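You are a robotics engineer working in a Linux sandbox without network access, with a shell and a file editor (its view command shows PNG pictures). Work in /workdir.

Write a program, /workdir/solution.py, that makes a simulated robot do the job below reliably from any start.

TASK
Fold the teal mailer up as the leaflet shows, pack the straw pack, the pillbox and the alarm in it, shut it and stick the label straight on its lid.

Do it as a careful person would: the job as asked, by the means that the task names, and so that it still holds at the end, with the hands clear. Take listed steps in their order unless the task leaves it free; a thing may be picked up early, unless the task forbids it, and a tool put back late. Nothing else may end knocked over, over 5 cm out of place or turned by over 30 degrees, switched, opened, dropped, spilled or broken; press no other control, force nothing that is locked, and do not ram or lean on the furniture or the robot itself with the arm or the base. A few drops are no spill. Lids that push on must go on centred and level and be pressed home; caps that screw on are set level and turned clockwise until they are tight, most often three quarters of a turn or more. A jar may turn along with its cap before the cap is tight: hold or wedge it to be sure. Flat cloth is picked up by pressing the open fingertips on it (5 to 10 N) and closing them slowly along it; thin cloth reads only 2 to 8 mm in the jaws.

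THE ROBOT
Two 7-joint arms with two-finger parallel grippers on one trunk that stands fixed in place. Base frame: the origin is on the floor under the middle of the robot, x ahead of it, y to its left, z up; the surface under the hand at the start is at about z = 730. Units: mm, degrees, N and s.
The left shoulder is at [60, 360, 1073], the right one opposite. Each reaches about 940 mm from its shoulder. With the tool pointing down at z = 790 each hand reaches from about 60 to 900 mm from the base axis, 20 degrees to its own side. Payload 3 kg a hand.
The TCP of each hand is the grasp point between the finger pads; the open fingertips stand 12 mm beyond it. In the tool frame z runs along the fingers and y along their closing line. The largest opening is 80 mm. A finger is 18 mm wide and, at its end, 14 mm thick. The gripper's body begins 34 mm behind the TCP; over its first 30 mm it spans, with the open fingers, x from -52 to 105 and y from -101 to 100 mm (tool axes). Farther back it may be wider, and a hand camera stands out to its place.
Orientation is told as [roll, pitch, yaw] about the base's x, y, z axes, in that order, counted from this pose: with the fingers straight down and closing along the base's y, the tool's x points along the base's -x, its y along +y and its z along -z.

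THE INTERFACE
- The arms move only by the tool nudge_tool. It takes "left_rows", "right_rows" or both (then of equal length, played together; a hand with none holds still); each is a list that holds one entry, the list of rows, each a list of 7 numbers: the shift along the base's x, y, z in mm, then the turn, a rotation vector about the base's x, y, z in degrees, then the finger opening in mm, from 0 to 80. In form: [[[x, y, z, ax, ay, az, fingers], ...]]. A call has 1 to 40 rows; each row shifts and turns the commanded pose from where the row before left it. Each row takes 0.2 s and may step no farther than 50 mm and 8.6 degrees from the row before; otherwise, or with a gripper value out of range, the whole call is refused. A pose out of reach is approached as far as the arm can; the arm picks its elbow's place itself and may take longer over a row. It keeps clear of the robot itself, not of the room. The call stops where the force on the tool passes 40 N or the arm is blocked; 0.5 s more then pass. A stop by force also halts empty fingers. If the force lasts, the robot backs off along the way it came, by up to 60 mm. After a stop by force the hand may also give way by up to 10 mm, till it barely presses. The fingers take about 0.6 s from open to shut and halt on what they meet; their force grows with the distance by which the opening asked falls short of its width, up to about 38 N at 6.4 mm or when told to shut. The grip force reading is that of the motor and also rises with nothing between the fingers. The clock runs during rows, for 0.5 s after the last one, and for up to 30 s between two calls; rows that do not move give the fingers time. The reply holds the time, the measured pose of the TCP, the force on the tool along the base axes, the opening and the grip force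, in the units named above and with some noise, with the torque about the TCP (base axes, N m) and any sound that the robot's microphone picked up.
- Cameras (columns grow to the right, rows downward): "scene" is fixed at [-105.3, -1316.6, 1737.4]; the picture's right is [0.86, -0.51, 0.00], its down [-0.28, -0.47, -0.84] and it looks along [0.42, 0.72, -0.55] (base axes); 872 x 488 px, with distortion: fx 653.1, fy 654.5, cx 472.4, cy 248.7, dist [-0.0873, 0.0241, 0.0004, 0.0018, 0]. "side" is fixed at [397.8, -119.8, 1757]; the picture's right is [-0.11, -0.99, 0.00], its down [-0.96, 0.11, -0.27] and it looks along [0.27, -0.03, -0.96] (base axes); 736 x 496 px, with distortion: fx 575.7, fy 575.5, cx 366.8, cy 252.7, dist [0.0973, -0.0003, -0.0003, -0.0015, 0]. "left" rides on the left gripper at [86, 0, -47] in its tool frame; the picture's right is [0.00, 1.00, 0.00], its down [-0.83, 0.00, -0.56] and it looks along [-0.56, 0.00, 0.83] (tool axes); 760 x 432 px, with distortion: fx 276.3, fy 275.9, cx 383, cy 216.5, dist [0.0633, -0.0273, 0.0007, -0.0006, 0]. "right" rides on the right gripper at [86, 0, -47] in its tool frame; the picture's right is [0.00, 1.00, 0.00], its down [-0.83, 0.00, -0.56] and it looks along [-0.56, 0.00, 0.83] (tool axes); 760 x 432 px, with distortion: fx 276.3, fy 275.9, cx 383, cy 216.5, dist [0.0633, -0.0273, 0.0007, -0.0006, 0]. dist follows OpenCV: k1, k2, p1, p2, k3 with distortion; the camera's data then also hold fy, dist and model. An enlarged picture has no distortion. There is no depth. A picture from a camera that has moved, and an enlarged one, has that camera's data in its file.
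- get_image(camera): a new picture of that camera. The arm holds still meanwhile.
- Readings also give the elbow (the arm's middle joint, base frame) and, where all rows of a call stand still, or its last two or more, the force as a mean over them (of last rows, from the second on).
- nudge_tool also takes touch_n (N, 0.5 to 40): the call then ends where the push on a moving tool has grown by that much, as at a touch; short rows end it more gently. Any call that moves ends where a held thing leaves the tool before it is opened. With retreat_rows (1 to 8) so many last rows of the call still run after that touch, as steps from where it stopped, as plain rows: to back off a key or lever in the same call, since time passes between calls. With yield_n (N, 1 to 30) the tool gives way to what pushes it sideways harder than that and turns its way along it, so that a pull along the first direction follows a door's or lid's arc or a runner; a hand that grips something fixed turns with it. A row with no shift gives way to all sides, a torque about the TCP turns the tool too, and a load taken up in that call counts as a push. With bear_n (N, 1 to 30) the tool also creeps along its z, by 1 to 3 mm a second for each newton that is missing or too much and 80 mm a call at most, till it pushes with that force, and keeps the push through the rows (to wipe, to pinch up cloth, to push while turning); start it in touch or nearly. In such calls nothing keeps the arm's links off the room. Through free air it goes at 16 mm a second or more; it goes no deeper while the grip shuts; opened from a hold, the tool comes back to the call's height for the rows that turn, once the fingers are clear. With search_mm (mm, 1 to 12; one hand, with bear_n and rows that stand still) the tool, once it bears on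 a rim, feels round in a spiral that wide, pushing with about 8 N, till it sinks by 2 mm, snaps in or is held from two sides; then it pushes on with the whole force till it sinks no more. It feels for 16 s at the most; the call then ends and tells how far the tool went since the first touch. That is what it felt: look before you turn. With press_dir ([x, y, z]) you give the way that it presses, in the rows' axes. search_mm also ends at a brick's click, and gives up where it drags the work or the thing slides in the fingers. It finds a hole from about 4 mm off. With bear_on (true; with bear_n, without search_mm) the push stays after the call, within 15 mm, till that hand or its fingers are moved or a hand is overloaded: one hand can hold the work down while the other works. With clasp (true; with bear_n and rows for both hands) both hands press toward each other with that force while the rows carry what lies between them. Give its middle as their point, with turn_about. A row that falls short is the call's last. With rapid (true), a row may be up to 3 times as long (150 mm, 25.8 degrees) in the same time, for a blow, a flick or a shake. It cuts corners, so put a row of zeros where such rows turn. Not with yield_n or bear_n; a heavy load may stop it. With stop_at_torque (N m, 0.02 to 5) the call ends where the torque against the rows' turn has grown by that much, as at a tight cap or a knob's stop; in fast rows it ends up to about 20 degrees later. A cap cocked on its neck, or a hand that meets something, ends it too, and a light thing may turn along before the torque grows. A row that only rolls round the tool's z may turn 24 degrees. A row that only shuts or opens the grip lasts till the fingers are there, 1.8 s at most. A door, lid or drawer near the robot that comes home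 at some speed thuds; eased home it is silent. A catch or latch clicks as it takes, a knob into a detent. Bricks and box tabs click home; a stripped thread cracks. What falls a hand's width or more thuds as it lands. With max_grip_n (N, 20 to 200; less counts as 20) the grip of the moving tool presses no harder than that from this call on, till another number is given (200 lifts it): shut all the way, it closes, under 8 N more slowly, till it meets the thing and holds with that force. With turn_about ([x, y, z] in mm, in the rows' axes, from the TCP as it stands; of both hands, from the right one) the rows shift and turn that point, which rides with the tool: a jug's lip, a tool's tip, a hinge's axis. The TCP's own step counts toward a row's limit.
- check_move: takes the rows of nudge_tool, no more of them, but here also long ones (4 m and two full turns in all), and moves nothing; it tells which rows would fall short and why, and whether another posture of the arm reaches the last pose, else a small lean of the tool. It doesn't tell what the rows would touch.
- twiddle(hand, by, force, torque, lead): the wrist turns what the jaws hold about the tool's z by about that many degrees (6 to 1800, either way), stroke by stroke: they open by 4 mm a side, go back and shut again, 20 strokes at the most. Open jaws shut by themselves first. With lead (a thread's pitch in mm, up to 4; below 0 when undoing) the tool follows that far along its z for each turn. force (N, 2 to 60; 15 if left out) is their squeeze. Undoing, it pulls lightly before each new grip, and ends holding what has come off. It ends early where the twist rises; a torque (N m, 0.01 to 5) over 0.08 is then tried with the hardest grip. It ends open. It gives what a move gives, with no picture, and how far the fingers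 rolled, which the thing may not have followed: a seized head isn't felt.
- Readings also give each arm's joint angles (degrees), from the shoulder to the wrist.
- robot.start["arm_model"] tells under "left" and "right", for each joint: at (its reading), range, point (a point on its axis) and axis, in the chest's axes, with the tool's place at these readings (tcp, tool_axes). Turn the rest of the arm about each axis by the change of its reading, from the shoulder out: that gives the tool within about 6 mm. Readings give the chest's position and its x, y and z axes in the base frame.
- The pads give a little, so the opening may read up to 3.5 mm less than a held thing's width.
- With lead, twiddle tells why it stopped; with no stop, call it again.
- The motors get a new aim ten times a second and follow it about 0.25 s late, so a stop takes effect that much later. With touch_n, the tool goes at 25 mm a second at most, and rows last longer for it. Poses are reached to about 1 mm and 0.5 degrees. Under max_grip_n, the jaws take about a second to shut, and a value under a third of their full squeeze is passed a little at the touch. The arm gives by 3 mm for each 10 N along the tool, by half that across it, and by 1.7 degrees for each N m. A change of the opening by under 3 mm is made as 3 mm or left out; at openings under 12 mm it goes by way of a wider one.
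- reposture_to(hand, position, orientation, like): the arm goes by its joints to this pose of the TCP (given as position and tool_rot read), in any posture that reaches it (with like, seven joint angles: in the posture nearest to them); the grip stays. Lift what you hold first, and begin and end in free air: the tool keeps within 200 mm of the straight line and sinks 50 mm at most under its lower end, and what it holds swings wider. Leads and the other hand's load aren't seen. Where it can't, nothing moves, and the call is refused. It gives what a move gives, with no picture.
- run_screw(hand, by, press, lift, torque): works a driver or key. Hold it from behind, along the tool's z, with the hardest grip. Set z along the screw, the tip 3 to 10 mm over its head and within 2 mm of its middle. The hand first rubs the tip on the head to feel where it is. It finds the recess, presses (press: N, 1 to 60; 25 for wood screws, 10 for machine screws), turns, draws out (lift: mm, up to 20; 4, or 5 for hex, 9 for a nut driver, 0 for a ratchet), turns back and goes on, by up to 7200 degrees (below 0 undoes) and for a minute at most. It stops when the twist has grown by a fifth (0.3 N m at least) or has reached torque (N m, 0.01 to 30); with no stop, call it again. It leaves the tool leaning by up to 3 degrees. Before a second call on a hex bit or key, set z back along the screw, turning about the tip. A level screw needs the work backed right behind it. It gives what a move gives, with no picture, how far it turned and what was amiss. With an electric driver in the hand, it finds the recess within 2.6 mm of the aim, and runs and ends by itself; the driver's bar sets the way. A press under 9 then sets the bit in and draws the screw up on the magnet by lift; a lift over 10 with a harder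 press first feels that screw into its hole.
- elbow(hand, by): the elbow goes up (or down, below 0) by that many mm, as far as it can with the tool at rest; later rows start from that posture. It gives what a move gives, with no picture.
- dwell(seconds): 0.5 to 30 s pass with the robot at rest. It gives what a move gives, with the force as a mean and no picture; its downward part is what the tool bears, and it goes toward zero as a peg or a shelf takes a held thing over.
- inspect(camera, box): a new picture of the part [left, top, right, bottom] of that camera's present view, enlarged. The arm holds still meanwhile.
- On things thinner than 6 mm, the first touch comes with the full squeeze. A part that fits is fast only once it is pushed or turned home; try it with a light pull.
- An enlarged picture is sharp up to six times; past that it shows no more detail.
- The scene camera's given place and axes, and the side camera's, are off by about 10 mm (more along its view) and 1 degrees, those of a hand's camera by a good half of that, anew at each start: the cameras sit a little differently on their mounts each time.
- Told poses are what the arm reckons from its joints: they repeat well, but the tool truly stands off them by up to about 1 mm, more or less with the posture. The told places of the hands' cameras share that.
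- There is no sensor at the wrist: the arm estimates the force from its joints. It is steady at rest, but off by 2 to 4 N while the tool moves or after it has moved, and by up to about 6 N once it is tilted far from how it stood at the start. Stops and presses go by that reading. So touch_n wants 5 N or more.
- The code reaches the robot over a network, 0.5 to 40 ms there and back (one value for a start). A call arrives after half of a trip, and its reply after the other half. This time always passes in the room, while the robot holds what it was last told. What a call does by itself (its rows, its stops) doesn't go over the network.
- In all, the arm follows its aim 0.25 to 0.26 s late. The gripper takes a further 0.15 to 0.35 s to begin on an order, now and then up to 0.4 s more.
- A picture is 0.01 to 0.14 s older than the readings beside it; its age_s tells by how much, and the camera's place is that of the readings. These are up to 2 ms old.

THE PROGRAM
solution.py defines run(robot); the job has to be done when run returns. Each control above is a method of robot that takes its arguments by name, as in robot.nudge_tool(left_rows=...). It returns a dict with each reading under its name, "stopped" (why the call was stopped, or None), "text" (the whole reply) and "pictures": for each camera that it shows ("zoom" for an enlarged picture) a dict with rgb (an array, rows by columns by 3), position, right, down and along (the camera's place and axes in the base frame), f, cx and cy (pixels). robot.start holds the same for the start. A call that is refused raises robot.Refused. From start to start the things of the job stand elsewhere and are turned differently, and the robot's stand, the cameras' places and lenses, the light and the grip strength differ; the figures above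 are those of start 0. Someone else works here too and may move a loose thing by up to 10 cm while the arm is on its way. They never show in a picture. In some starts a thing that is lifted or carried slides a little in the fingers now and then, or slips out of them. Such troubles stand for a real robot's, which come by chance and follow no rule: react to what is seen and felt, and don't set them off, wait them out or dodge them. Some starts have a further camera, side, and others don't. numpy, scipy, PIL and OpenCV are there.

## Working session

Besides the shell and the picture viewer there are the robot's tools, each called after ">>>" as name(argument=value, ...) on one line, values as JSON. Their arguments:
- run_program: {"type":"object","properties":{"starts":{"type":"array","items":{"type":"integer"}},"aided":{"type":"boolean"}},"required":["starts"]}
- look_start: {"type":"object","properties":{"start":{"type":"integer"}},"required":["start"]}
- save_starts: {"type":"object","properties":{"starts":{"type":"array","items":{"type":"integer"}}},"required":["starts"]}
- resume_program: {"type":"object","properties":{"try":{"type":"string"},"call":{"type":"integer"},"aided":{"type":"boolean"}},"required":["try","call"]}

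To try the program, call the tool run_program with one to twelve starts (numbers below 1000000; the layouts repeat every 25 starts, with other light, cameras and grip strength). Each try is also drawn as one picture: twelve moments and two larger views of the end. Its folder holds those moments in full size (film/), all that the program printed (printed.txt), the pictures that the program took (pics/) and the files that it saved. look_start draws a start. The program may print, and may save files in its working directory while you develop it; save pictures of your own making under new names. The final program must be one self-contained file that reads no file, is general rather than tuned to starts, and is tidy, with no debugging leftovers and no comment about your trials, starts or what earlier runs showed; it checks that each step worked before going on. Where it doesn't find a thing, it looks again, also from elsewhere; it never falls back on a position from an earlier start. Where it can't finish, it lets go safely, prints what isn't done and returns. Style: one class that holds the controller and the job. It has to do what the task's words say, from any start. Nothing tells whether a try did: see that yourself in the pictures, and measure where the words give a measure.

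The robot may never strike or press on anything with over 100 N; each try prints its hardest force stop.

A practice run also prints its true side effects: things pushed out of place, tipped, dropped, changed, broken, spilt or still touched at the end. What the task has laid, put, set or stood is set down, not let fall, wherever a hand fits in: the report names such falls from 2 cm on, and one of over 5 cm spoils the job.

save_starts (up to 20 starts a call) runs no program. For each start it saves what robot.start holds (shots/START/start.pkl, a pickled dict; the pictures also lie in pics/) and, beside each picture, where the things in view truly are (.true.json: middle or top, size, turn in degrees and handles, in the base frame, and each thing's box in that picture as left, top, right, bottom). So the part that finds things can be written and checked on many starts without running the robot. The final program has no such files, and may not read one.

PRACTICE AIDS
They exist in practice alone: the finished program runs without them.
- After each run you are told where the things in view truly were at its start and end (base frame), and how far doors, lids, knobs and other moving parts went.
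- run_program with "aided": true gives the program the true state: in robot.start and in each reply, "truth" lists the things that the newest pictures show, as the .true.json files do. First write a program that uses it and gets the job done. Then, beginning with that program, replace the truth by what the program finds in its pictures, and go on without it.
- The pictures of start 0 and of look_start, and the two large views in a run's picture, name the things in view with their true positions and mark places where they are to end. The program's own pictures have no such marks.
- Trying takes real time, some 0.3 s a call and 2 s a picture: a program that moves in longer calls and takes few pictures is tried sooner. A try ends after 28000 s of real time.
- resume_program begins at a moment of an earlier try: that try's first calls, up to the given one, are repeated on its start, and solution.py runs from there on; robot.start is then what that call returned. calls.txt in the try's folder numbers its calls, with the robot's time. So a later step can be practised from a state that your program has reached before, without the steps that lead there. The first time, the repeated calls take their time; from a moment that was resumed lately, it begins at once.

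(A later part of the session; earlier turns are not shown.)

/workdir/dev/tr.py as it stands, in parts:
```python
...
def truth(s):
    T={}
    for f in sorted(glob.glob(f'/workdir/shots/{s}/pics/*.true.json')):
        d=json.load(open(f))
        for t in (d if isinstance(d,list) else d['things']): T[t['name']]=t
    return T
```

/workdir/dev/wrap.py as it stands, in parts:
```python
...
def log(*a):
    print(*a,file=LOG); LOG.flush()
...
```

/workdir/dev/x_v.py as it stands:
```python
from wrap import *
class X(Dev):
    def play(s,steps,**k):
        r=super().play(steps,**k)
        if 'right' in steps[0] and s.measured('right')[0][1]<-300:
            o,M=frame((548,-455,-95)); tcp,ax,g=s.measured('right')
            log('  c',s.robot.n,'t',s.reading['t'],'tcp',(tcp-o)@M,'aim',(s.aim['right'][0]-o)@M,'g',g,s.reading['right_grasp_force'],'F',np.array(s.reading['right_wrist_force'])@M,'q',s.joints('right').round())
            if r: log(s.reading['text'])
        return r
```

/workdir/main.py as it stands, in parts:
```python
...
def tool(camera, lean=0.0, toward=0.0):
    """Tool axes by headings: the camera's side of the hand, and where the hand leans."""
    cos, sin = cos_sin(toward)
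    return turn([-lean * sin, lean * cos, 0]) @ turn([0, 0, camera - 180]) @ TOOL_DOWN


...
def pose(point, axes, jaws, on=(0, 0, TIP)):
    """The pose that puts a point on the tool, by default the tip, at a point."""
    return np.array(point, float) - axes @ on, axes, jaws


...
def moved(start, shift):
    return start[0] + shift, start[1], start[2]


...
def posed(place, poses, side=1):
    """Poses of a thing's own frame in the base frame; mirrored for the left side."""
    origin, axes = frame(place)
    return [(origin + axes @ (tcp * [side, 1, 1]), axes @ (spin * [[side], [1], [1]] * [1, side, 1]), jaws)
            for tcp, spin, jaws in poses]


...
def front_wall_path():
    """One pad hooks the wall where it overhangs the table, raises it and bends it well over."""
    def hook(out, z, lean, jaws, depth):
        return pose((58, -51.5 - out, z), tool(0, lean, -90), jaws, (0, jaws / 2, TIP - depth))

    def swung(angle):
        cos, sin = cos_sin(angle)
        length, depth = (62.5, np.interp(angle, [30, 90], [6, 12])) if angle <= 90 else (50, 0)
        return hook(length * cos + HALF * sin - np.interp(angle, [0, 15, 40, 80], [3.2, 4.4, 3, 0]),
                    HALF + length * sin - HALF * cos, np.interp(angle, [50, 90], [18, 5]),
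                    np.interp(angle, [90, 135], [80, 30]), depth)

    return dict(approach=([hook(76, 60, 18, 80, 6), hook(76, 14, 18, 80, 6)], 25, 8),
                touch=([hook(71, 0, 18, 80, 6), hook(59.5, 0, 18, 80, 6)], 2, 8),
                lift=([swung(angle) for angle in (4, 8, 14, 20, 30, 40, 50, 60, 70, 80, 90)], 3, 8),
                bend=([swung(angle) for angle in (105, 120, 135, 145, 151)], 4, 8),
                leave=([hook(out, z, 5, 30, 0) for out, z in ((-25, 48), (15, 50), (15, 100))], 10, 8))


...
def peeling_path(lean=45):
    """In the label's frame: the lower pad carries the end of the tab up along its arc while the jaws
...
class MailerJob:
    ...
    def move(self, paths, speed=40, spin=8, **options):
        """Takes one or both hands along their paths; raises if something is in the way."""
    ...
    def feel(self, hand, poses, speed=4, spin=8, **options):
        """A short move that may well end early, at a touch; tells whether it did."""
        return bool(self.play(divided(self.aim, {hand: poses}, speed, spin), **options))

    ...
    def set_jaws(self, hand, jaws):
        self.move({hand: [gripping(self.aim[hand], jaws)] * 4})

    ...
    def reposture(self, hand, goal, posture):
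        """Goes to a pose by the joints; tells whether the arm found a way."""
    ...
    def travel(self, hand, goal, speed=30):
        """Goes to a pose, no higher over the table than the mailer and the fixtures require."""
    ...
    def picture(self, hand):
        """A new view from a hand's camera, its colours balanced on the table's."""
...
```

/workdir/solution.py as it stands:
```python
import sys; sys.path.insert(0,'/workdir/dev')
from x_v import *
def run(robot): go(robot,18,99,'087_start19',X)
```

>>> resume_program(try="087_start19", call=499, aided=true)

```text
start 19: the program ran to its end; ended at 1211 s after 59 calls; force stops 0; side effects: none; picture: runs/090_start19/film.png
truly, at the start (base frame, mm): teal mailer middle [475.0, -145.0, 731.0], turned -88.0 degrees; straw pack middle [620.0, 138.0, 738.0], turned 83.0 degrees; teal mailer inside top [479.0, -145.0, 733.0], turned -88.0 degrees; pillbox middle [767.0, 230.0, 738.0], turned 57.0 degrees; alarm middle [470.0, 303.0, 737.0], turned 95.0 degrees; label middle [548.0, -455.0, 805.0], turned -95.0 degrees; label feeder middle [591.0, -459.0, 767.0], turned -95.0 degrees; teal mailer right back ear middle [561.0, -255.0, 731.0], turned to 0.0 degrees (shut 90.0, open 0.0); teal mailer right lid wing middle [643.0, -244.0, 731.0], turned to 0.0 degrees (shut 90.0, open 0.0); teal mailer left inner wall middle [467.0, 48.0, 731.0], turned to -0.0 degrees (shut 90.0, open 0.0); teal mailer right inner wall middle [483.0, -339.0, 731.0], turned to -0.0 degrees (shut 90.0, open 0.0); teal mailer right wall top middle [481.0, -305.0, 731.0], turned to -0.0 degrees (shut 90.0, open 0.0); teal mailer right outer wall middle [480.0, -270.0, 731.0], turned to -0.0 degrees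 (shut 90.0, open 0.0); teal mailer left wall top middle [468.0, 14.0, 731.0], turned to -0.0 degrees (shut 90.0, open 0.0); teal mailer back wall middle [558.0, -142.0, 731.0], turned to -0.0 degrees (shut 90.0, open 0.0); teal mailer lid middle [639.0, -139.0, 731.0], turned to -0.0 degrees (shut 90.0, open 0.0)
truly, at the end (base frame, mm): teal mailer middle [480.0, -5.0, 731.0], turned -90.0 degrees; straw pack middle [485.0, -6.0, 741.0], turned 90.0 degrees; teal mailer inside top [484.0, -5.0, 733.0], turned -90.0 degrees; pillbox middle [485.0, -4.0, 757.0], turned 91.0 degrees; alarm middle [484.0, -2.0, 772.0], turned 90.0 degrees; label middle [482.0, -24.0, 794.0], turned -89.0 degrees; teal mailer right wall top middle [481.0, -95.0, 794.0], turned to 93.6 degrees (shut 90.0, open 0.0); teal mailer left wall top middle [480.0, 85.0, 794.0], turned to 91.2 degrees (shut 90.0, open 0.0); teal mailer right lid wing middle [482.0, -85.0, 769.0], turned to 93.9 degrees (shut 90.0, open 0.0); teal mailer left lid wing middle [481.0, 77.0, 769.0], turned to 91.2 degrees (shut 90.0, open 0.0); teal mailer right outer wall middle [481.0, -99.0, 763.0], turned to 89.6 degrees (shut 90.0, open 0.0); teal mailer left outer wall middle [480.0, 89.0, 763.0], turned to 89.6 degrees (shut 90.0, open 0.0); teal mailer right inner wall middle [481.0, -91.0, 763.0], turned to 85.8 degrees (shut 90.0, open 0.0); teal mailer left inner wall middle [480.0, 81.0, 764.0], turned to 88.1 degrees (shut 90.0, open 0.0); teal mailer right front ear middle [452.0, -95.0, 762.0], turned to 89.4 degrees (shut 90.0, open 0.0); teal mailer right back ear middle [509.0, -95.0, 761.0], turned to 89.5 degrees (shut 90.0, open 0.0)
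truly, parts that move: teal mailer right back ear turns from 90 (shut) to 0 (open) degrees: 0 at the start, -11.4 to 150.7 on the way, 89.5 at the end; teal mailer right lid wing turns from 90 (shut) to 0 (open) degrees: 0 at the start, 0 to 157.6 on the way, 93.9 at the end; teal mailer left inner wall turns from 90 (shut) to 0 (open) degrees: -0 at the start, -0 to 111.3 on the way, 88.1 at the end; teal mailer right inner wall turns from 90 (shut) to 0 (open) degrees: -0 at the start, -0 to 118.7 on the way, 85.8 at the end; teal mailer right wall top turns from 90 (shut) to 0 (open) degrees: -0 at the start, -0 to 94 on the way, 93.6 at the end; teal mailer right outer wall turns from 90 (shut) to 0 (open) degrees: -0 at the start, -0.1 to 90.4 on the way, 89.6 at the end; teal mailer left wall top turns from 90 (shut) to 0 (open) degrees: -0 at the start, -0 to 97 on the way, 91.2 at the end; teal mailer back wall turns from 90 (shut) to 0 (open) degrees: -0 at the start, -0 to 147 on the way, 91.1 at the end
The mailer is folded, packed, shut and labelled.
```

```bash
cd /workdir; head -14 runs/090_start19/log.txt | cut -c1-220| sed 's/  */ /g'; head -12 runs/090_start19/calls.txt
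```

```text
STEP 18 stick the label on call 499 t 1109.8
 c 500 t 1112.8 tcp [ 2.4 -39.3 202.3] aim [ 2.2 -38.8 202.3] g 0.0 30.6 F [-2.2 -2.5 -0.2] q [-43. -3. 31. 144. 2. 38. -99.]
 find label 1 [ 549. -455.5 -94. ] err [ 1. -0.5 1. ]
 c 503 t 1119.7 tcp [ 1.3 -45.9 80.9] aim [ 1.2 -45.8 81.5] g 42.2 0.0 F [-3.1 -2.2 0.1] q [-112. 78. 65. 150. -152. 42. -18.]
 c 504 t 1121.6 tcp [ 0.6 -20.2 81. ] aim [ 0.8 -20.8 81.5] g 42.2 0.1 F [-2.7 -2.3 0. ] q [-108. 80. 66. 147. -150. 43. -19.]
 c 505 t 1124.8 tcp [ 0.1 -27.7 90.6] aim [ 0.9 -28. 91.1] g 0.5 39.6 F [-2.8 -5. 0.4] q [-110. 79. 68. 148. -149. 42. -19.]
 feel c505 r[450 47 82] e[-1 0 0] F[-3 -5 0] g0/40 [-0.4 -0.4 0.1] 
 c 506 t 1126.2 tcp [ 0. -27.7 90.6] aim [ 0.9 -28. 91.1] g 0.5 39.2 F [-3. -5.1 0.5] q [-110. 79. 68. 148. -149. 43. -19.]
 c 507 t 1132.5 tcp [ -0.3 -1.6 192.1] aim [ 0.5 -2.7 193.7] g 0.5 39.7 F [-0.9 -0.7 0.1] q [-111. 72. 83. 149. -129. 43. -25.]
 held label [ 0. -2.6 3. ] (array([ 1.1, 2.1, 33.6]), array([ 0. , 2.3, 30.6]), -91.0, 42)
 lay c512 l[ 21 83 151] e[0 1 0] F[-1 0 2] g0/30 r[ 19 -17 81] e[-1 -1 0] F[ 0 -1 1] g0/39 [-0.2 -0.6 0.1] tf 88 rlw 94 riw 86 
 bear c515 l[22 25 72] e[0 0 4] F[-2 -2 11] g0/29 r[ 19 -16 80] e[-1 0 0] F[0 1 0] g0/40 [-0.2 -0.6 0.1] tf 88 rlw 94 riw 86 
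 release c516 l[22 25 72] e[0 0 3] F[-2 -2 10] g0/30 r[ 20 -13 85] e[-1 0 0] F[-3 -1 0] g14/0 [-0.2 -0.6 0.1] tf 88 rlw 94 riw 86 
 leave c517 l[22 25 72] e[0 0 3] F[-1 -2 10] g0/30 r[ 19 -56 96] e[-1 -1 1] F[-4 -1 0] g14/0 [-0.2 -0.6 0.1] tf 88 rlw 94 riw 86 
1 1.4 s nudge_tool
2 3.1 s nudge_tool
3 3.1 s get_image
4 3.2 s get_image
5 4.6 s nudge_tool
6 4.7 s get_image
7 4.8 s get_image
8 12.1 s nudge_tool
9 12.1 s get_image
10 12.2 s get_image
11 14.1 s nudge_tool
12 14.1 s get_image
```

```bash
cd /workdir; cat > dev/x_v2.py <<'E'
from x_v import *
class Y(X):
    d=(0,0,0); extra=4
    def run(j):
        j.travel('right', posed(j.things['label'], [pose((0, -40, 190), tool(0), 0)])[0]); j.picture('right')
        seen=np.r_[549.2,-454.8,-94.]; path=peeling_path(); path['pinch'][0].extend(path['pinch'][0][-1:]*j.extra)
        P=lambda k:posed(seen,[moved(p,j.d) for p in path[k][0]])
        j.reposture('right',P('approach')[0],np.array([-118.2,72.3,80.5,155.9,-134.9,41.6,-23.5]))
        for k,(_,speed,spin) in path.items():
            if k=='pinch': j.feel('right',P(k),speed,spin); j.picture('left'); log(j.robot.truth['label']); j.set_jaws('right',0)
            else: j.move({'right':P(k)},speed,spin)
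        j.picture('left'); log(j.robot.truth['label'],j.robot.truth['label feeder'])
E
printf "import sys; sys.path.insert(0,'/workdir/dev')\nfrom x_v2 import *\nY.d=(0,1.5,0)\ndef run(robot): go(robot,18,19,'087_start19',Y)\n" > solution.py
```

```text
(no output)
```

>>> resume_program(try="087_start19", call=499, aided=true)

```text
start 19: the program ran to its end; ended at 1132 s after 10 calls; force stops 0; side effects: kit label is still touched; picture: runs/091_start19/film.png
truly, at the start (base frame, mm): teal mailer middle [475.0, -145.0, 731.0], turned -88.0 degrees; straw pack middle [620.0, 138.0, 738.0], turned 83.0 degrees; teal mailer inside top [479.0, -145.0, 733.0], turned -88.0 degrees; pillbox middle [767.0, 230.0, 738.0], turned 57.0 degrees; alarm middle [470.0, 303.0, 737.0], turned 95.0 degrees; label middle [548.0, -455.0, 805.0], turned -95.0 degrees; label feeder middle [591.0, -459.0, 767.0], turned -95.0 degrees; teal mailer right back ear middle [561.0, -255.0, 731.0], turned to 0.0 degrees (shut 90.0, open 0.0); teal mailer right lid wing middle [643.0, -244.0, 731.0], turned to 0.0 degrees (shut 90.0, open 0.0); teal mailer left inner wall middle [467.0, 48.0, 731.0], turned to -0.0 degrees (shut 90.0, open 0.0); teal mailer right inner wall middle [483.0, -339.0, 731.0], turned to -0.0 degrees (shut 90.0, open 0.0); teal mailer right wall top middle [481.0, -305.0, 731.0], turned to -0.0 degrees (shut 90.0, open 0.0); teal mailer right outer wall middle [480.0, -270.0, 731.0], turned to -0.0 degrees (shut 90.0, open 0.0); teal mailer left wall top middle [468.0, 14.0, 731.0], turned to -0.0 degrees (shut 90.0, open 0.0); teal mailer back wall middle [558.0, -142.0, 731.0], turned to -0.0 degrees (shut 90.0, open 0.0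); teal mailer lid middle [639.0, -139.0, 731.0], turned to -0.0 degrees (shut 90.0, open 0.0)
truly, at the end (base frame, mm): label middle [568.0, -456.0, 899.0], turned -94.0 degrees; label feeder middle [590.0, -459.0, 767.0], turned -95.0 degrees; teal mailer left wall top middle [478.0, 87.0, 794.0], turned to 91.3 degrees (shut 90.0, open 0.0); teal mailer left lid wing middle [480.0, 78.0, 769.0], turned to 91.2 degrees (shut 90.0, open 0.0); teal mailer left outer wall middle [478.0, 90.0, 763.0], turned to 89.6 degrees (shut 90.0, open 0.0); teal mailer left inner wall middle [478.0, 83.0, 764.0], turned to 88.0 degrees (shut 90.0, open 0.0); teal mailer lid middle [479.0, -4.0, 792.0], turned to 91.5 degrees (shut 90.0, open 0.0); teal mailer back wall middle [530.0, -3.0, 763.0], turned to 91.0 degrees (shut 90.0, open 0.0); teal mailer front wall middle [427.0, -4.0, 763.0], turned to 89.4 degrees (shut 90.0, open 0.0); teal mailer tuck flap middle [430.0, -4.0, 762.0], turned to 88.1 degrees (shut 90.0, open 0.0); teal mailer right wall top middle [479.0, -94.0, 794.0], turned to 93.7 degrees (shut 90.0, open 0.0); teal mailer right lid wing middle [481.0, -84.0, 769.0], turned to 93.9 degrees (shut 90.0, open 0.0); teal mailer right inner wall middle [479.0, -90.0, 763.0], turned to 85.6 degrees (shut 90.0, open 0.0); teal mailer right outer wall middle [479.0, -97.0, 763.0], turned to 89.6 degrees (shut 90.0, open 0.0)
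truly, parts that move: teal mailer right back ear turns from 90 (shut) to 0 (open) degrees: 0 at the start, 0 to 0 on the way, 0 at the end; teal mailer right lid wing turns from 90 (shut) to 0 (open) degrees: 0 at the start, 0 to 93.9 on the way, 93.9 at the end; teal mailer left inner wall turns from 90 (shut) to 0 (open) degrees: -0 at the start, -0 to 88 on the way, 88 at the end; teal mailer right inner wall turns from 90 (shut) to 0 (open) degrees: -0 at the start, -0 to 85.6 on the way, 85.6 at the end; teal mailer right wall top turns from 90 (shut) to 0 (open) degrees: -0 at the start, -0 to 93.7 on the way, 93.7 at the end; teal mailer right outer wall turns from 90 (shut) to 0 (open) degrees: -0 at the start, -0 to 89.6 on the way, 89.6 at the end; teal mailer left wall top turns from 90 (shut) to 0 (open) degrees: -0 at the start, -0 to 91.3 on the way, 91.3 at the end; teal mailer back wall turns from 90 (shut) to 0 (open) degrees: -0 at the start, -0 to 91 on the way, 91 at the end
(partial run: steps 18..18 only)
```

```bash
cd /workdir; head -34 runs/091_start19/log.txt | cut -c1-260| sed 's/  */ /g'
```

```text
 c 500 t 1112.8 tcp [ 2.4 -39.1 202.4] aim [ 2.2 -38.8 202.3] g 0.0 30.7 F [-2.2 -2.5 -0.2] q [-43. -3. 31. 144. 2. 38. -99.]
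 c 503 t 1118.9 tcp [ -0.1 -43.9 81.8] aim [ 0.5 -44.1 81.5] g 42.2 0.0 F [-2.1 -0.7 -0.4] q [-111. 78. 66. 150. -152. 42. -18.]
 c 504 t 1120.8 tcp [ -0.7 -18.8 82.2] aim [ 0.1 -19.1 81.5] g 42.2 0.0 F [-1.9 -0.6 0. ] q [-108. 80. 67. 147. -150. 43. -19.]
 c 505 t 1124.2 tcp [ -0.8 -25.9 90.6] aim [ 0.2 -26.4 91.1] g 0.5 39.4 F [ 11.4 -18.3 15.5] q [-109. 79. 68. 148. -149. 43. -19.]
 feel c505 r[449 49 82] e[-1 1 0] F[ 10 -19 16] g0/39 [-0.3 -0.5 0. ] tf 88 rlw 94 riw 86 
{'name': 'label', 'centre': [552.0, -455.0, 816.0], 'size': [55.0, 80.0, 0.0], 'yaw': -95.0, 'tilt': 5, 'foot_top_z': [805.0, 827.0]}
 c 507 t 1125.7 tcp [ -0.3 -26.1 91.5] aim [ 0.2 -26.4 91.1] g 0.5 39.6 F [-1.5 0.3 1. ] q [-109. 79. 68. 148. -149. 43. -19.]
 c 508 t 1132.0 tcp [ -1. -0.6 193. ] aim [ -0.3 -1. 193.7] g 0.5 39.4 F [ 0. -1.6 1.2] q [-111. 73. 84. 149. -129. 43. -25.]
{'name': 'label', 'centre': [568.0, -456.0, 899.0], 'size': [55.0, 80.0, 0.0], 'yaw': -94.0, 'tilt': 49, 'foot_top_z': [869.0, 929.0]} {'name': 'label feeder', 'centre': [590.0, -459.0, 767.0], 'size': [120.0, 118.0, 75.0], 'yaw': -95.0, 'tilt': 0, 'foot_top_z
END call 509 t 1132.0 real 24
```

```bash
cd /workdir
cat src/a_head.py
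```

```text
"""Folds the teal mailer, packs it, shuts it and labels it with two arms and their cameras.

Units are mm, degrees, N and s. The mailer's frame has its origin under the middle of the floor
panel, X along the long side, Y toward the lid and Z up. A pose is (TCP, tool axes, jaw opening).
Steps that are done on both sides are written for the right side and mirrored for the left.
"""
from contextlib import suppress
from functools import partial

import cv2
import numpy as np
from scipy.spatial.distance import cdist
from scipy.spatial.transform import Rotation

HANDS = ('left', 'right')
SIDES = {1: 'right', -1: 'left'}
TABLE = 730.0
UP = np.array([0.0, 0.0, 1.0])
TOOL_DOWN = np.diag([-1.0, 1.0, -1.0])
TIP = 12.3                      # from the TCP to the fingertips
CARD = 2.7                      # thickness of the card
HALF = CARD / 2
LID_TOP = 65.7
SET_TIME = 10                   # a crease that is held bent for so long springs back least
ELBOW_ROOM = 600.0              # with the hands so far ahead the elbows swing freely
GIVE = 0.35                     # how far an arm yields to each newton along its tool
TRAVEL = 250                    # fingertips at this height pass over the upright lid

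COLOURS = {'table': (140, 125, 97), 'pink': (165, 100, 120), 'red': (125, 40, 35),
           'orange': (150, 75, 32), 'yellow': (150, 120, 28), 'green': (45, 95, 48),
           'teal': (40, 88, 86), 'blue': (40, 63, 112), 'violet': (78, 45, 108),
           'grey': (80, 80, 77), 'white': (180, 177, 166), 'black': (42, 44, 46), 'shade': (38, 34, 26)}
LIGHTS = {'table': (1, 0.5), 'grey': (1,), 'white': (1,), 'shade': (1,)}
PALETTE = [(name, np.multiply(colour, light)) for name, colour in COLOURS.items()
           for light in LIGHTS.get(name, (1, 0.5, 0.27))]
PAPER = 'white table'           # in a warm shadow the label's paper takes on the table's hue
# For each thing: length, width, foot and top of its coloured part; its colours; the colours
# that tell it from the others; and the colours around it.
THINGS = {'straw pack': ((130, 36, 0, 16), 'pink white', 'pink', 'table shade teal'),
          'pillbox': ((119, 32, 16, 16), 'red orange yellow green blue violet white', 'green blue violet',
                      'table shade teal'),
          'alarm': ((62, 40, 9, 15), 'grey black red white', 'red pink', 'table shade teal'),
          'label': ((55, 80, 75, 75), 'white', 'white', 'grey black shade')}
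FEEDER = (120, 118, 0, 75)
ITEMS = ('straw pack', 'pillbox', 'alarm')
LEAFLET = np.array([(-210, 0, 0), (210, 0, 0), (210, 96, 265), (-210, 96, 265)], float)
LABEL_AHEAD = 43                # from the feeder's middle to the label's
LABEL_TAB = 26                  # the stiff end of the label that overhangs the peel bar
LABEL_GRIP = 17                 # how much of that the fingers take
LABEL_X = 21                    # where the leaflet shows the label on the lid
PLAN_STEP = 4                   # the grid on which the table is mapped
PLAN = np.mgrid[200.0:1100:PLAN_STEP, -700.0:750:PLAN_STEP].transpose(1, 2, 0)


# ---------------------------------------------------------------------------- geometry

def cos_sin(angle):
    return np.cos(np.radians(angle)), np.sin(np.radians(angle))


def wrap(angle, period=360):
    return (angle + period / 2) % period - period / 2


def turn(vector):
    """The matrix of a rotation vector."""
    return cv2.Rodrigues(np.radians(np.array(vector, float)))[0]


def turn_between(first, second):
    return Rotation.from_matrix(second @ first.T).as_rotvec(degrees=True)


def frame(place):
    """Origin and axes of something that stands on the table at (x, y, yaw)."""
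    return np.array([place[0], place[1], TABLE]), turn([0, 0, place[2]])


def placed(place, points):
    """Points of a thing's own frame, flat or with heights, in the base frame."""
    origin, axes = frame(place)
    points = np.asarray(points, float)
    size = points.shape[-1]
    return points @ axes[:size, :size].T + origin[:size]


def offset_to(start, goal, period=360):
    """The shift and the shortest turn from one place to another."""
    return np.r_[np.subtract(goal, start)[:2], wrap(goal[2] - start[2], period)]


def near(start, goal, distance, angle, period=360):
    x, y, yaw = offset_to(start, goal, period)
    return np.hypot(x, y) < distance and abs(yaw) < angle


def between(start, goal):
    """Places a few mm and degrees apart that lead from one place to another."""
    offset = offset_to(start, goal)
    count = int(max(np.hypot(*offset[:2]) / 12, abs(offset[2]) / 3)) + 2
    return list(start + np.linspace(0, 1, count)[:, None] * offset)


def rectangle(length, width):
    return np.array([(-1, -1), (1, -1), (1, 1), (-1, 1)]) * (length / 2, width / 2)


def at_height(points, z):
    return np.c_[points, np.full(len(points), float(z))]


def feeder_of(label):
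    """The feeder's place for a label's, whose tab points along its -Y."""
    return np.r_[placed(label, (0, LABEL_AHEAD)), label[2]]


def rim_samples(outline, spacing):
    """Points along a counter-clockwise outline, and its outward normals there."""
    points, normals = [], []
    for start, end in zip(outline, np.roll(outline, -1, 0)):
        length = np.linalg.norm(end - start)
        count = max(1, int(length / spacing))
        points += [start + (end - start) * (i + 0.5) / count for i in range(count)]
        normals += [np.array([end[1] - start[1], start[0] - end[0]]) / length] * count
    return np.array(points), np.array(normals)


def distance_outside(outline, points):
    """How far each point lies outside an outline; below zero inside it."""
    outline = np.asarray(outline, np.float32)
    return -np.array([cv2.pointPolygonTest(outline, (float(x), float(y)), True) for x, y in points])


def climb(score, start, steps, halvings):
    """Maximises a score by stepping along one coordinate at a time."""
    best, steps = np.array(start, float), np.array(steps, float)
    top = score(best)
    for _ in range(halvings + 1):
        for _ in range(20):
            before = top
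            for move in np.diag(steps):
                for trial in (best + move, best - move):
                    value = score(trial)
                    if value > top:
                        best, top = trial, value
                        break
            if top == before:
                break
        steps /= 2
    return best, top


# ---------------------------------------------------------------------------- the mailer

def mailer_panels():
    """For each panel: its parent, its crease, its outline in the flat blank and its rim."""
    def both_x(half):
        return half + [(-x, y) for x, y in half[::-1]]

    def both_y(half):
        return half + [(x, -y) for x, y in half[::-1]]

    ear = [(90, 55), (133.5, 54.8), (137.5, 59), (137.3, 96.5), (112.5, 111), (90, 112.3)]
    wing = [(82, 118), (91, 118.8), (98.5, 121.5), (109, 128), (121, 139.3), (128.5, 148.5),
            (136, 160), (136, 189), (82, 208.7)]
    flap = [(77.4, 214.4), (77.5, 248), (76, 257), (70.5, 265), (64, 269.5), (56, 271.3)]
    front = [(1, -103.4), (7, -106), (12, -114), (90, -114), (90, -51.5)]
    rows = [('floor', None, (0, 0), (0, 0), both_x([(93.3, -51.5), (93.3, 51.5)])),
            ('front wall', 'floor', (0, -51.5), (0, -1), both_x(front)),
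            ('back wall', 'floor', (0, 51.5), (0, 1), both_x([(90, 51.5), (90, 114.5)])),
            ('lid', 'back wall', (0, 114.5), (0, 1), both_x([(82.5, 114.5), (82.5, 214.4)])),
            ('tuck flap', 'lid', (0, 214.4), (0, 1), both_x(flap))]
    for sign, side in SIDES.items():
        for name, parent, crease, outline in (
                ('front ear', 'front wall', 90, [(x, -y) for x, y in ear]),
                ('back ear', 'back wall', 90, ear),
                ('outer wall', 'floor', 93.3, both_y([(93.3, 53), (156.3, 53)])),
                ('wall top', f'{side} outer wall', 156.3, both_y([(156.3, 49), (163, 48.6)])),
                ('inner wall', f'{side} wall top', 163, both_y([(163, 48.6), (224.2, 45.5)])),
                ('lid wing', 'lid', 82, wing)):
            rows.append((f'{side} {name}', parent, (sign * crease, 0), (sign, 0),
                         [(sign * x, y) for x, y in outline]))
    panels = {}
    for name, parent, crease, outward, outline in rows:
        outline = np.array(outline, float)
        if cv2.contourArea(outline.astype(np.float32), oriented=True) < 0:
            outline = outline[::-1]
        rim, normals = rim_samples(outline, 6)
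        panels[name] = dict(parent=parent, crease=np.array([*crease, HALF]), outline=outline,
                            axis=np.cross([*outward, 0], UP), rim=rim, normals=normals)
    for name, panel in panels.items():
        beyond = panel['rim'] + panel['normals']
        joined = [other for key, other in panels.items()
                  if key == panel['parent'] or other['parent'] == name]
        panel['creased'] = np.any([distance_outside(other['outline'], beyond) < 0
                                   for other in joined], axis=0)
    return panels


PANELS = mailer_panels()


def panel_frames(place, fold):
    """For each panel, the shift and turn that take it from the flat blank to the base frame."""
    frames = {}
    for name, panel in PANELS.items():
        if panel['parent'] is None:
            frames[name] = frame(place)
            continue
        shift, axes = frames[panel['parent']]
        bend = turn(panel['axis'] * fold[name])
        frames[name] = shift + axes @ (panel['crease'] - bend @ panel['crease']), axes @ bend
    return frames


def mailer_points(place, fold, names=PANELS):
    frames = panel_frames(place, fold)
    return np.vstack([at_height(PANELS[name]['rim'][::2], HALF) @ frames[name][1].T + frames[name][0]
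                      for name in names])


def blank_supported(place, edge):
    return placed(place, (0, 45))[0] > edge + 45


def facing_height(view, shift, axes):
    """The height in the blank of that face of a panel which a camera sees."""
    return CARD if (view['eye'] - shift) @ axes[:, 2] > HALF else 0.0


def mailer_faces(view, frames):
    return [at_height(PANELS[name]['outline'], facing_height(view, shift, axes)) @ axes.T + shift
            for name, (shift, axes) in frames.items()]


# ---------------------------------------------------------------------------- pictures

def aim_view(view, mount):
    """The view with its camera set off from the told place by a turn and a shift of its mount."""
    axes = turn(mount[:3]) @ view['told axes']
    return dict(view, axes=axes, eye=view['told eye'] + mount[3:] @ view['told axes'])


def project(view, points):
    seen = (points - view['eye']) @ view['axes'].T
    depth = np.maximum(seen[..., 2], 5)
    x, y = seen[..., 0] / depth, seen[..., 1] / depth
    k1, k2, p1, p2, k3 = view['dist']
    r2 = np.minimum(x * x + y * y, 3)
    gain = 1 + r2 * (k1 + r2 * (k2 + r2 * k3))
    u = x * gain + 2 * p1 * x * y + p2 * (r2 + 2 * x * x)
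    v = y * gain + p1 * (r2 + 2 * y * y) + 2 * p2 * x * y
    return np.clip(np.stack([u, v], -1) * view['focal'] + view['centre'], -5000, 5000)


def sample(image, pixels):
    pixels = np.asarray(pixels, np.float32)
    return cv2.remap(image, pixels[..., 0], pixels[..., 1], cv2.INTER_LINEAR,
                     borderMode=cv2.BORDER_CONSTANT)


def paint(shape, polygons, scale=1.0):
    mask = np.zeros(shape, np.uint8)
    for polygon in polygons:
        corners = np.round(((polygon + 0.5) * scale - 0.5) * 8).astype(np.int32)
        cv2.fillPoly(mask, [corners], 1, shift=3)
    return mask


def hull(pixels):
    return cv2.convexHull(pixels.astype(np.float32))[:, 0]


def hide(view, solids):
    """Marks what some convex solids cover in a view as not to be used."""
    outlines = [hull(project(view, solid)) for solid in solids
                if ((solid - view['eye']) @ view['axes'][2]).min() > 10]
    view['free'] = view['free'] * (1 - cv2.dilate(paint(view['free'].shape, outlines), np.ones((15, 15))))


def block_corners(size):
    return np.vstack([at_height(rectangle(*size[:2]), z) for z in size[2:]])


def overlap(votes, polygons, scale=1.0):
    """The sum of a map of votes within the polygons."""
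    return cv2.sumElems(votes * paint(votes.shape, polygons, scale))[0]


def name_colours(rgb):
    """For each pixel, the number of the nearest in PALETTE; hue counts more than brightness."""
    def features(colours):
        logs = np.log(colours + 10)
        return logs - 0.72 * logs.mean(-1, keepdims=True)

    known = features(np.array([colour for _, colour in PALETTE], np.float32))
    seen = features(cv2.GaussianBlur(rgb, (0, 0), 0.7))
    return np.argmax(seen @ known.T - (known ** 2).sum(1) / 2, -1).astype(np.uint8)


def coloured(view, names):
    return np.array([name in names.split() for name, _ in PALETTE])[view['colours']]


def colour_votes(view, wanted, tolerated='grey'):
    """+1 where a view shows the wanted colours, 0 where tolerated ones or the robot, else -1."""
    return np.float32(np.where(coloured(view, wanted), 1, coloured(view, tolerated) - 1)) * view['free']


def covered(views, votes, corners):
    """The sum of the views' votes within the outline of a solid."""
    return sum(overlap(vote, [hull(project(view, corners))]) for view, vote in zip(views, votes))


def filled(views, colours, corners):
    """The share of a solid's visible outline that shows certain colours."""
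    shown = covered(views, [coloured(view, colours) * view['free'] for view in views], corners)
    return shown / max(150, covered(views, [view['free'] for view in views], corners))


def fit_solid(views, colours, corners_at, start, steps):
    """Finds the values for which a solid's outline covers certain colours best; and their share."""
    votes = [colour_votes(view, colours) for view in views]
    values, _ = climb(lambda values: covered(views, votes, corners_at(values)), start, steps, 5)
    return values, filled(views, colours, corners_at(values))


def plan_patch(length, width, yaw):
    """A rectangle as a filter on the grid of PLAN."""
    return paint((51, 51), [25 + placed((0, 0, yaw), rectangle(length, width))[:, ::-1] / PLAN_STEP])


def edge_offsets(image, pixels, normals, reach):
    """Along each normal: how far off the image drops most, and by how much."""
    steps = np.arange(-reach - 3, reach + 3.01, 0.5)
    profiles = sample(image, pixels[:, None] + steps[:, None] * normals[:, None])
    drops = np.maximum(profiles[:, :-4] - profiles[:, 4:], 0)
    steps = steps[2:-2]
    peaks = steps[np.argmax(drops * np.exp(-0.5 * (steps / reach) ** 2), 1)]
    weights = drops ** 2 * (np.abs(steps - peaks[:, None]) <= 2) + 1e-9
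    return weights @ steps / weights.sum(1), np.sqrt(weights.max(1))


def unit_normals(view, points, along, beyond):
    """Pixels of rim points, and the normals in the picture that point out of their face."""
    pixels = project(view, points)
    tangent = project(view, points + along) - pixels
    normals = np.c_[tangent[:, 1], -tangent[:, 0]]
    normals /= np.linalg.norm(normals, axis=1, keepdims=True) + 1e-9
    outward = np.sum((project(view, points + beyond) - pixels) * normals, 1)
    return pixels, normals * np.where(outward < 0, -1, 1)[:, None]


def mailer_edges(view, frames, reach):
    """Matches the model's outline with the teal's: (panel, points, normals, pixels seen)."""
    faces = [project(view, face) for face in mailer_faces(view, frames)]
    model = cv2.morphologyEx(paint(view['teal'].shape, faces), cv2.MORPH_CLOSE, np.ones((5, 5)))
    matches, expected = [], 0
    for name, (shift, axes) in frames.items():
        panel = PANELS[name]
        near = facing_height(view, shift, axes)
        points = at_height(panel['rim'], near)
        beyond = at_height(panel['normals'], 0)
        points = points + beyond * HALF * 0.7 * panel['creased'][:, None]
        pixels, normals = unit_normals(view, points @ axes.T + shift,
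                                       np.cross(UP, beyond) @ axes.T, beyond @ axes.T)
        across = pixels[:, None] + np.array([-4, 0, 2.5, 5])[:, None] * normals[:, None]
        on_outline = (sample(model, across)[:, 2:] == 0).all(1)
        on_outline &= (sample(view['free'], across) > 0).all(1)
        offsets, drops = edge_offsets(view['green'], pixels, normals, reach)
        seen = pixels + offsets[:, None] * normals
        teal = sample(view['teal'], seen[:, None] + np.array([-2, 2.5])[:, None] * normals[:, None])
        good = on_outline & (drops > 6) & (teal[:, 0] > 0) & (teal[:, 1] == 0)
        expected += on_outline.sum()
        if good.any():
            matches.append((name, points[good], normals[good], seen[good]))
    return matches, expected


def refine(misses, start, prior, spread, tolerance):
    """One robust Gauss-Newton step; also gives the misses before it and the uncertainty."""
    miss = misses(start)
    slopes = np.array([(misses(start + step) - miss) / 0.1 for step in 0.1 * np.eye(len(start))]).T
    weights = 1 / (1 + (miss / tolerance) ** 2) ** 2 / 2
    inverse = np.linalg.inv(slopes.T @ (slopes * weights[:, None]) + np.diag(1 / spread ** 2))
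    step = inverse @ (slopes.T @ (miss * weights) + (start - prior) / spread ** 2)
    return start - step, miss, np.sqrt(np.diag(inverse))
```

```bash
cd /workdir; cat src/g_plan.py; python -m pyflakes main.py 2>&1 | head; awk 'length>120{print FILENAME":"FNR": "length}' src/*.py
```

```text
    # ------------------------------------------------------------------------ planning

    def item_points(self, name):
        return block_points(self.things[name], THINGS[name][0])

    def in_way(self, sweep):
        return [name for name in self.loose_items() if sweep_gap(sweep, self.item_points(name)) < 12]

    def sweep_cost(self, sweep):
        """High for coming near the leaflet or the feeder; low for items, which can be moved."""
        return 3 * max(0, 40 - sweep_gap(sweep, self.fixtures)) + 6 * len(self.in_way(sweep))

    def reach_cost(self, place, stage):
        return 3 * max(0, *(overreach(self.arms[hand], posed(place, stage[side], side)) + 10
                            for side, hand in SIDES.items()))

    def lid_sweep(self, place):
        return working(place, LID_STAGE) + sliding(TRAY_BOXES[1:], place, place)

    def tray_sweep(self, place):
        return working(place, TRAY_STAGE) + sliding(TRAY_BOXES, place, place)

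    def wall_sweep(self, place):
        return (working(place, WALL_STAGE) + sliding(BLANK_BOXES, place, place)
                + sliding(TRAY_BOXES, place, self.tray_place))

    def whole_sweep(self, route):
        return (sliding(BLANK_BOXES, *route) + self.wall_sweep(self.wall_place)
                + self.tray_sweep(self.tray_place) + self.lid_sweep(self.lid_place))

    def overhang(self, place):
        """How far the front wall juts out over the table's edge where it is hooked."""
        return self.edge - placed(place, (-49, -111))[0]

    def choose_places(self):
        """Where to raise the front and back walls, where to finish the tray, and where the rest."""
        def lid_cost(place):
            return (self.reach_cost(place, LID_STAGE) + self.sweep_cost(self.lid_sweep(place))
                    + 0.08 * abs(place[0] - 530) + 0.06 * abs(place[1]))

        def tray_cost(place):
            return (self.reach_cost(place, TRAY_STAGE) + self.sweep_cost(self.tray_sweep(place))
                    + 0.3 * shortfall(place[0], 540) + 0.06 * abs(place[1]) + 8 * any(place != self.lid_place))

        def wall_cost(place):
            cages = [{side: [caging(np.array([1, side * end]), 0, out=5)] for side in SIDES} for end in (1, -1)]
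            return (self.reach_cost(place, WALL_STAGE) + self.sweep_cost(self.wall_sweep(place))
                    + min(self.reach_cost(place, cage) for cage in cages)
                    + 0.4 * (place[2] + 90) + 0.3 * abs(self.overhang(place) - 40)
                    + 0.03 * abs(place[1] - self.place[1]) + 0.03 * abs(place[1]))

        places = [np.array([max(460, self.edge + 75) + x, y, -90])
                  for x in range(0, 101, 20) for y in range(-140, 161, 20)]
        self.lid_place = min(places, key=lid_cost)
        self.tray_place = min(places, key=tray_cost)
        places = [np.array([self.edge + x, y, yaw]) for x in range(40, 111, 10)
                  for y in range(-180, 161, 20) for yaw in range(-90, -49, 10)]
        self.wall_place = min((place for place in places if 30 <= self.overhang(place) <= 75
                               and blank_supported(place, self.edge)), key=wall_cost)

    def blank_route(self):
        """The places by which the blank gets to the table's edge: straight, or turning on the way."""
        def cost(route):
            legs = [offset_to(*leg) for leg in zip(route, route[1:])]
            passed = [place for leg in zip(route, route[1:]) for place in between(*leg)][3:]
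            return (self.sweep_cost(sliding(BLANK_BOXES, *route)) + 8 * len(legs)
                    + sum(0.03 * np.hypot(x, y) for x, y, _ in legs)
                    + 20 * sum(not blank_supported(place, self.edge) for place in passed))

        start, goal = self.place, self.wall_place
        swing = offset_to(start, goal)[2]
        routes = [[start, goal]] + [[start, np.array([self.edge + x, y, start[2] + part * swing]), goal]
                                    for x in range(70, 231, 40) for y in range(-160, 161, 40) for part in (0, 0.5, 1)]
        routes.sort(key=cost)
        return next((route for route in routes[:60] if all(map(self.can_push, route, route[1:]))), routes[0])

    def can_push(self, start, goal):
        way = between(start, goal)
        while len(way) > 1:
            count, _ = self.cage_plan(way)
            if count < min(4, len(way)):
                return False
            way = way[count - 1:]
        return True

    def cage_plan(self, way):
        """How many places of a way the hands can take the blank through; their corners and cameras."""
        def reach(hand, corner, camera):
            count, worst = 0, 0
            for place in way:
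                step = posed(place, [caging(corner, camera, out=5)])
                turned, gap = abs(heading(hand, step[0][1])), box_gap(HAND_BOXES, step, self.fixtures)
                if (turned > 110 or gap < 10 or overreach(self.arms[hand], step) > 8
                        or (step[0][0][1] - place[1]) * self.arms[hand]['sign'] > -42):
                    break
                count, worst = count + 1, max(worst, turned + 4 * shortfall(gap, 30))
            return count, -worst, camera

        plans = []
        for corner in np.array([(1, 1), (1, -1), (-1, 1), (-1, -1)]):
            corners = dict(zip(HANDS, (corner, -corner)))
            best = {hand: max(reach(hand, corners[hand], camera) for camera in (0, 90, 180, 270)) for hand in HANDS}
            long_lever = corner.prod() * (way[-1][2] - way[0][2]) < 0
            plans.append((min(best[hand][0] for hand in HANDS), long_lever,
                          {hand: (corners[hand], best[hand][2]) for hand in HANDS}))
        count, _, cage = max(plans, key=lambda plan: plan[:2])
        return count, cage

    def grip_cost(self, name, place, grip, around):
        """How badly the left hand gets at an item that lies at a place."""
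        goal = posed(place, [grip])[0]
        poses = [goal, lifted(goal, 40), lifted(goal, 120)]
        turned = abs(heading('left', goal[1]))
        return (6 * max(0, overreach(self.arms['left'], poses) + 2) + 0.05 * turned + max(0, turned - 125)
                + 4 * max(0, 6 - box_gap(HAND_BOXES, poses, around)))

    def surroundings(self, name):
        return np.vstack([self.fixtures, mailer_points(self.place, self.fold)]
                         + [self.item_points(other) for other in self.loose_items() if other != name])

    def best_grip(self, name):
        around, place = self.surroundings(name), self.things[name]

        def cost(way):
            swing = turn_between(self.aim['left'][1], posed(place, [way[0]])[0][1])
            return way[2] + self.grip_cost(name, place, way[0], around) + 0.03 * np.linalg.norm(swing)

        return min(grips_for(name), key=cost)

    def parking_place(self, name, grip, sweep):
        """A place for an item that is out of the way, and where it can be gripped for packing."""
        size, around = THINGS[name][0], self.surroundings(name)

        def cost(place):
            points = block_points(place, size)
            crowd = box_gap(np.array([block_corners(size)[[0, 6]]]), [(*frame(place), 0)], around)
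            return (3 * max(0, 35 - sweep_gap(sweep, points)) + 2 * max(0, 45 - crowd)
                    + 3 * max(0, self.edge + 30 - points[:, 0].min(), points[:, 1].max() + 30 - self.left_edge)
                    + self.grip_cost(name, place, grip, around) + 0.2 * max(0, place[0] - 700)
                    + 0.02 * np.hypot(*offset_to(self.things[name], place)[:2]))

        places = [np.array([x, y, yaw]) for x in np.arange(self.edge + 50, 800, 30)
                  for y in np.arange(self.left_edge - 50, 100, -25) for yaw in (0, 90, 180, 270)]
        return min((place for place in places if abs(heading('left', frame(place)[1] @ grip[1])) < 100), key=cost)
python3.13: No module named pyflakes
src/f_see.py:196: 121
src/h_job.py:158: 121
src/h_job.py:329: 121
```

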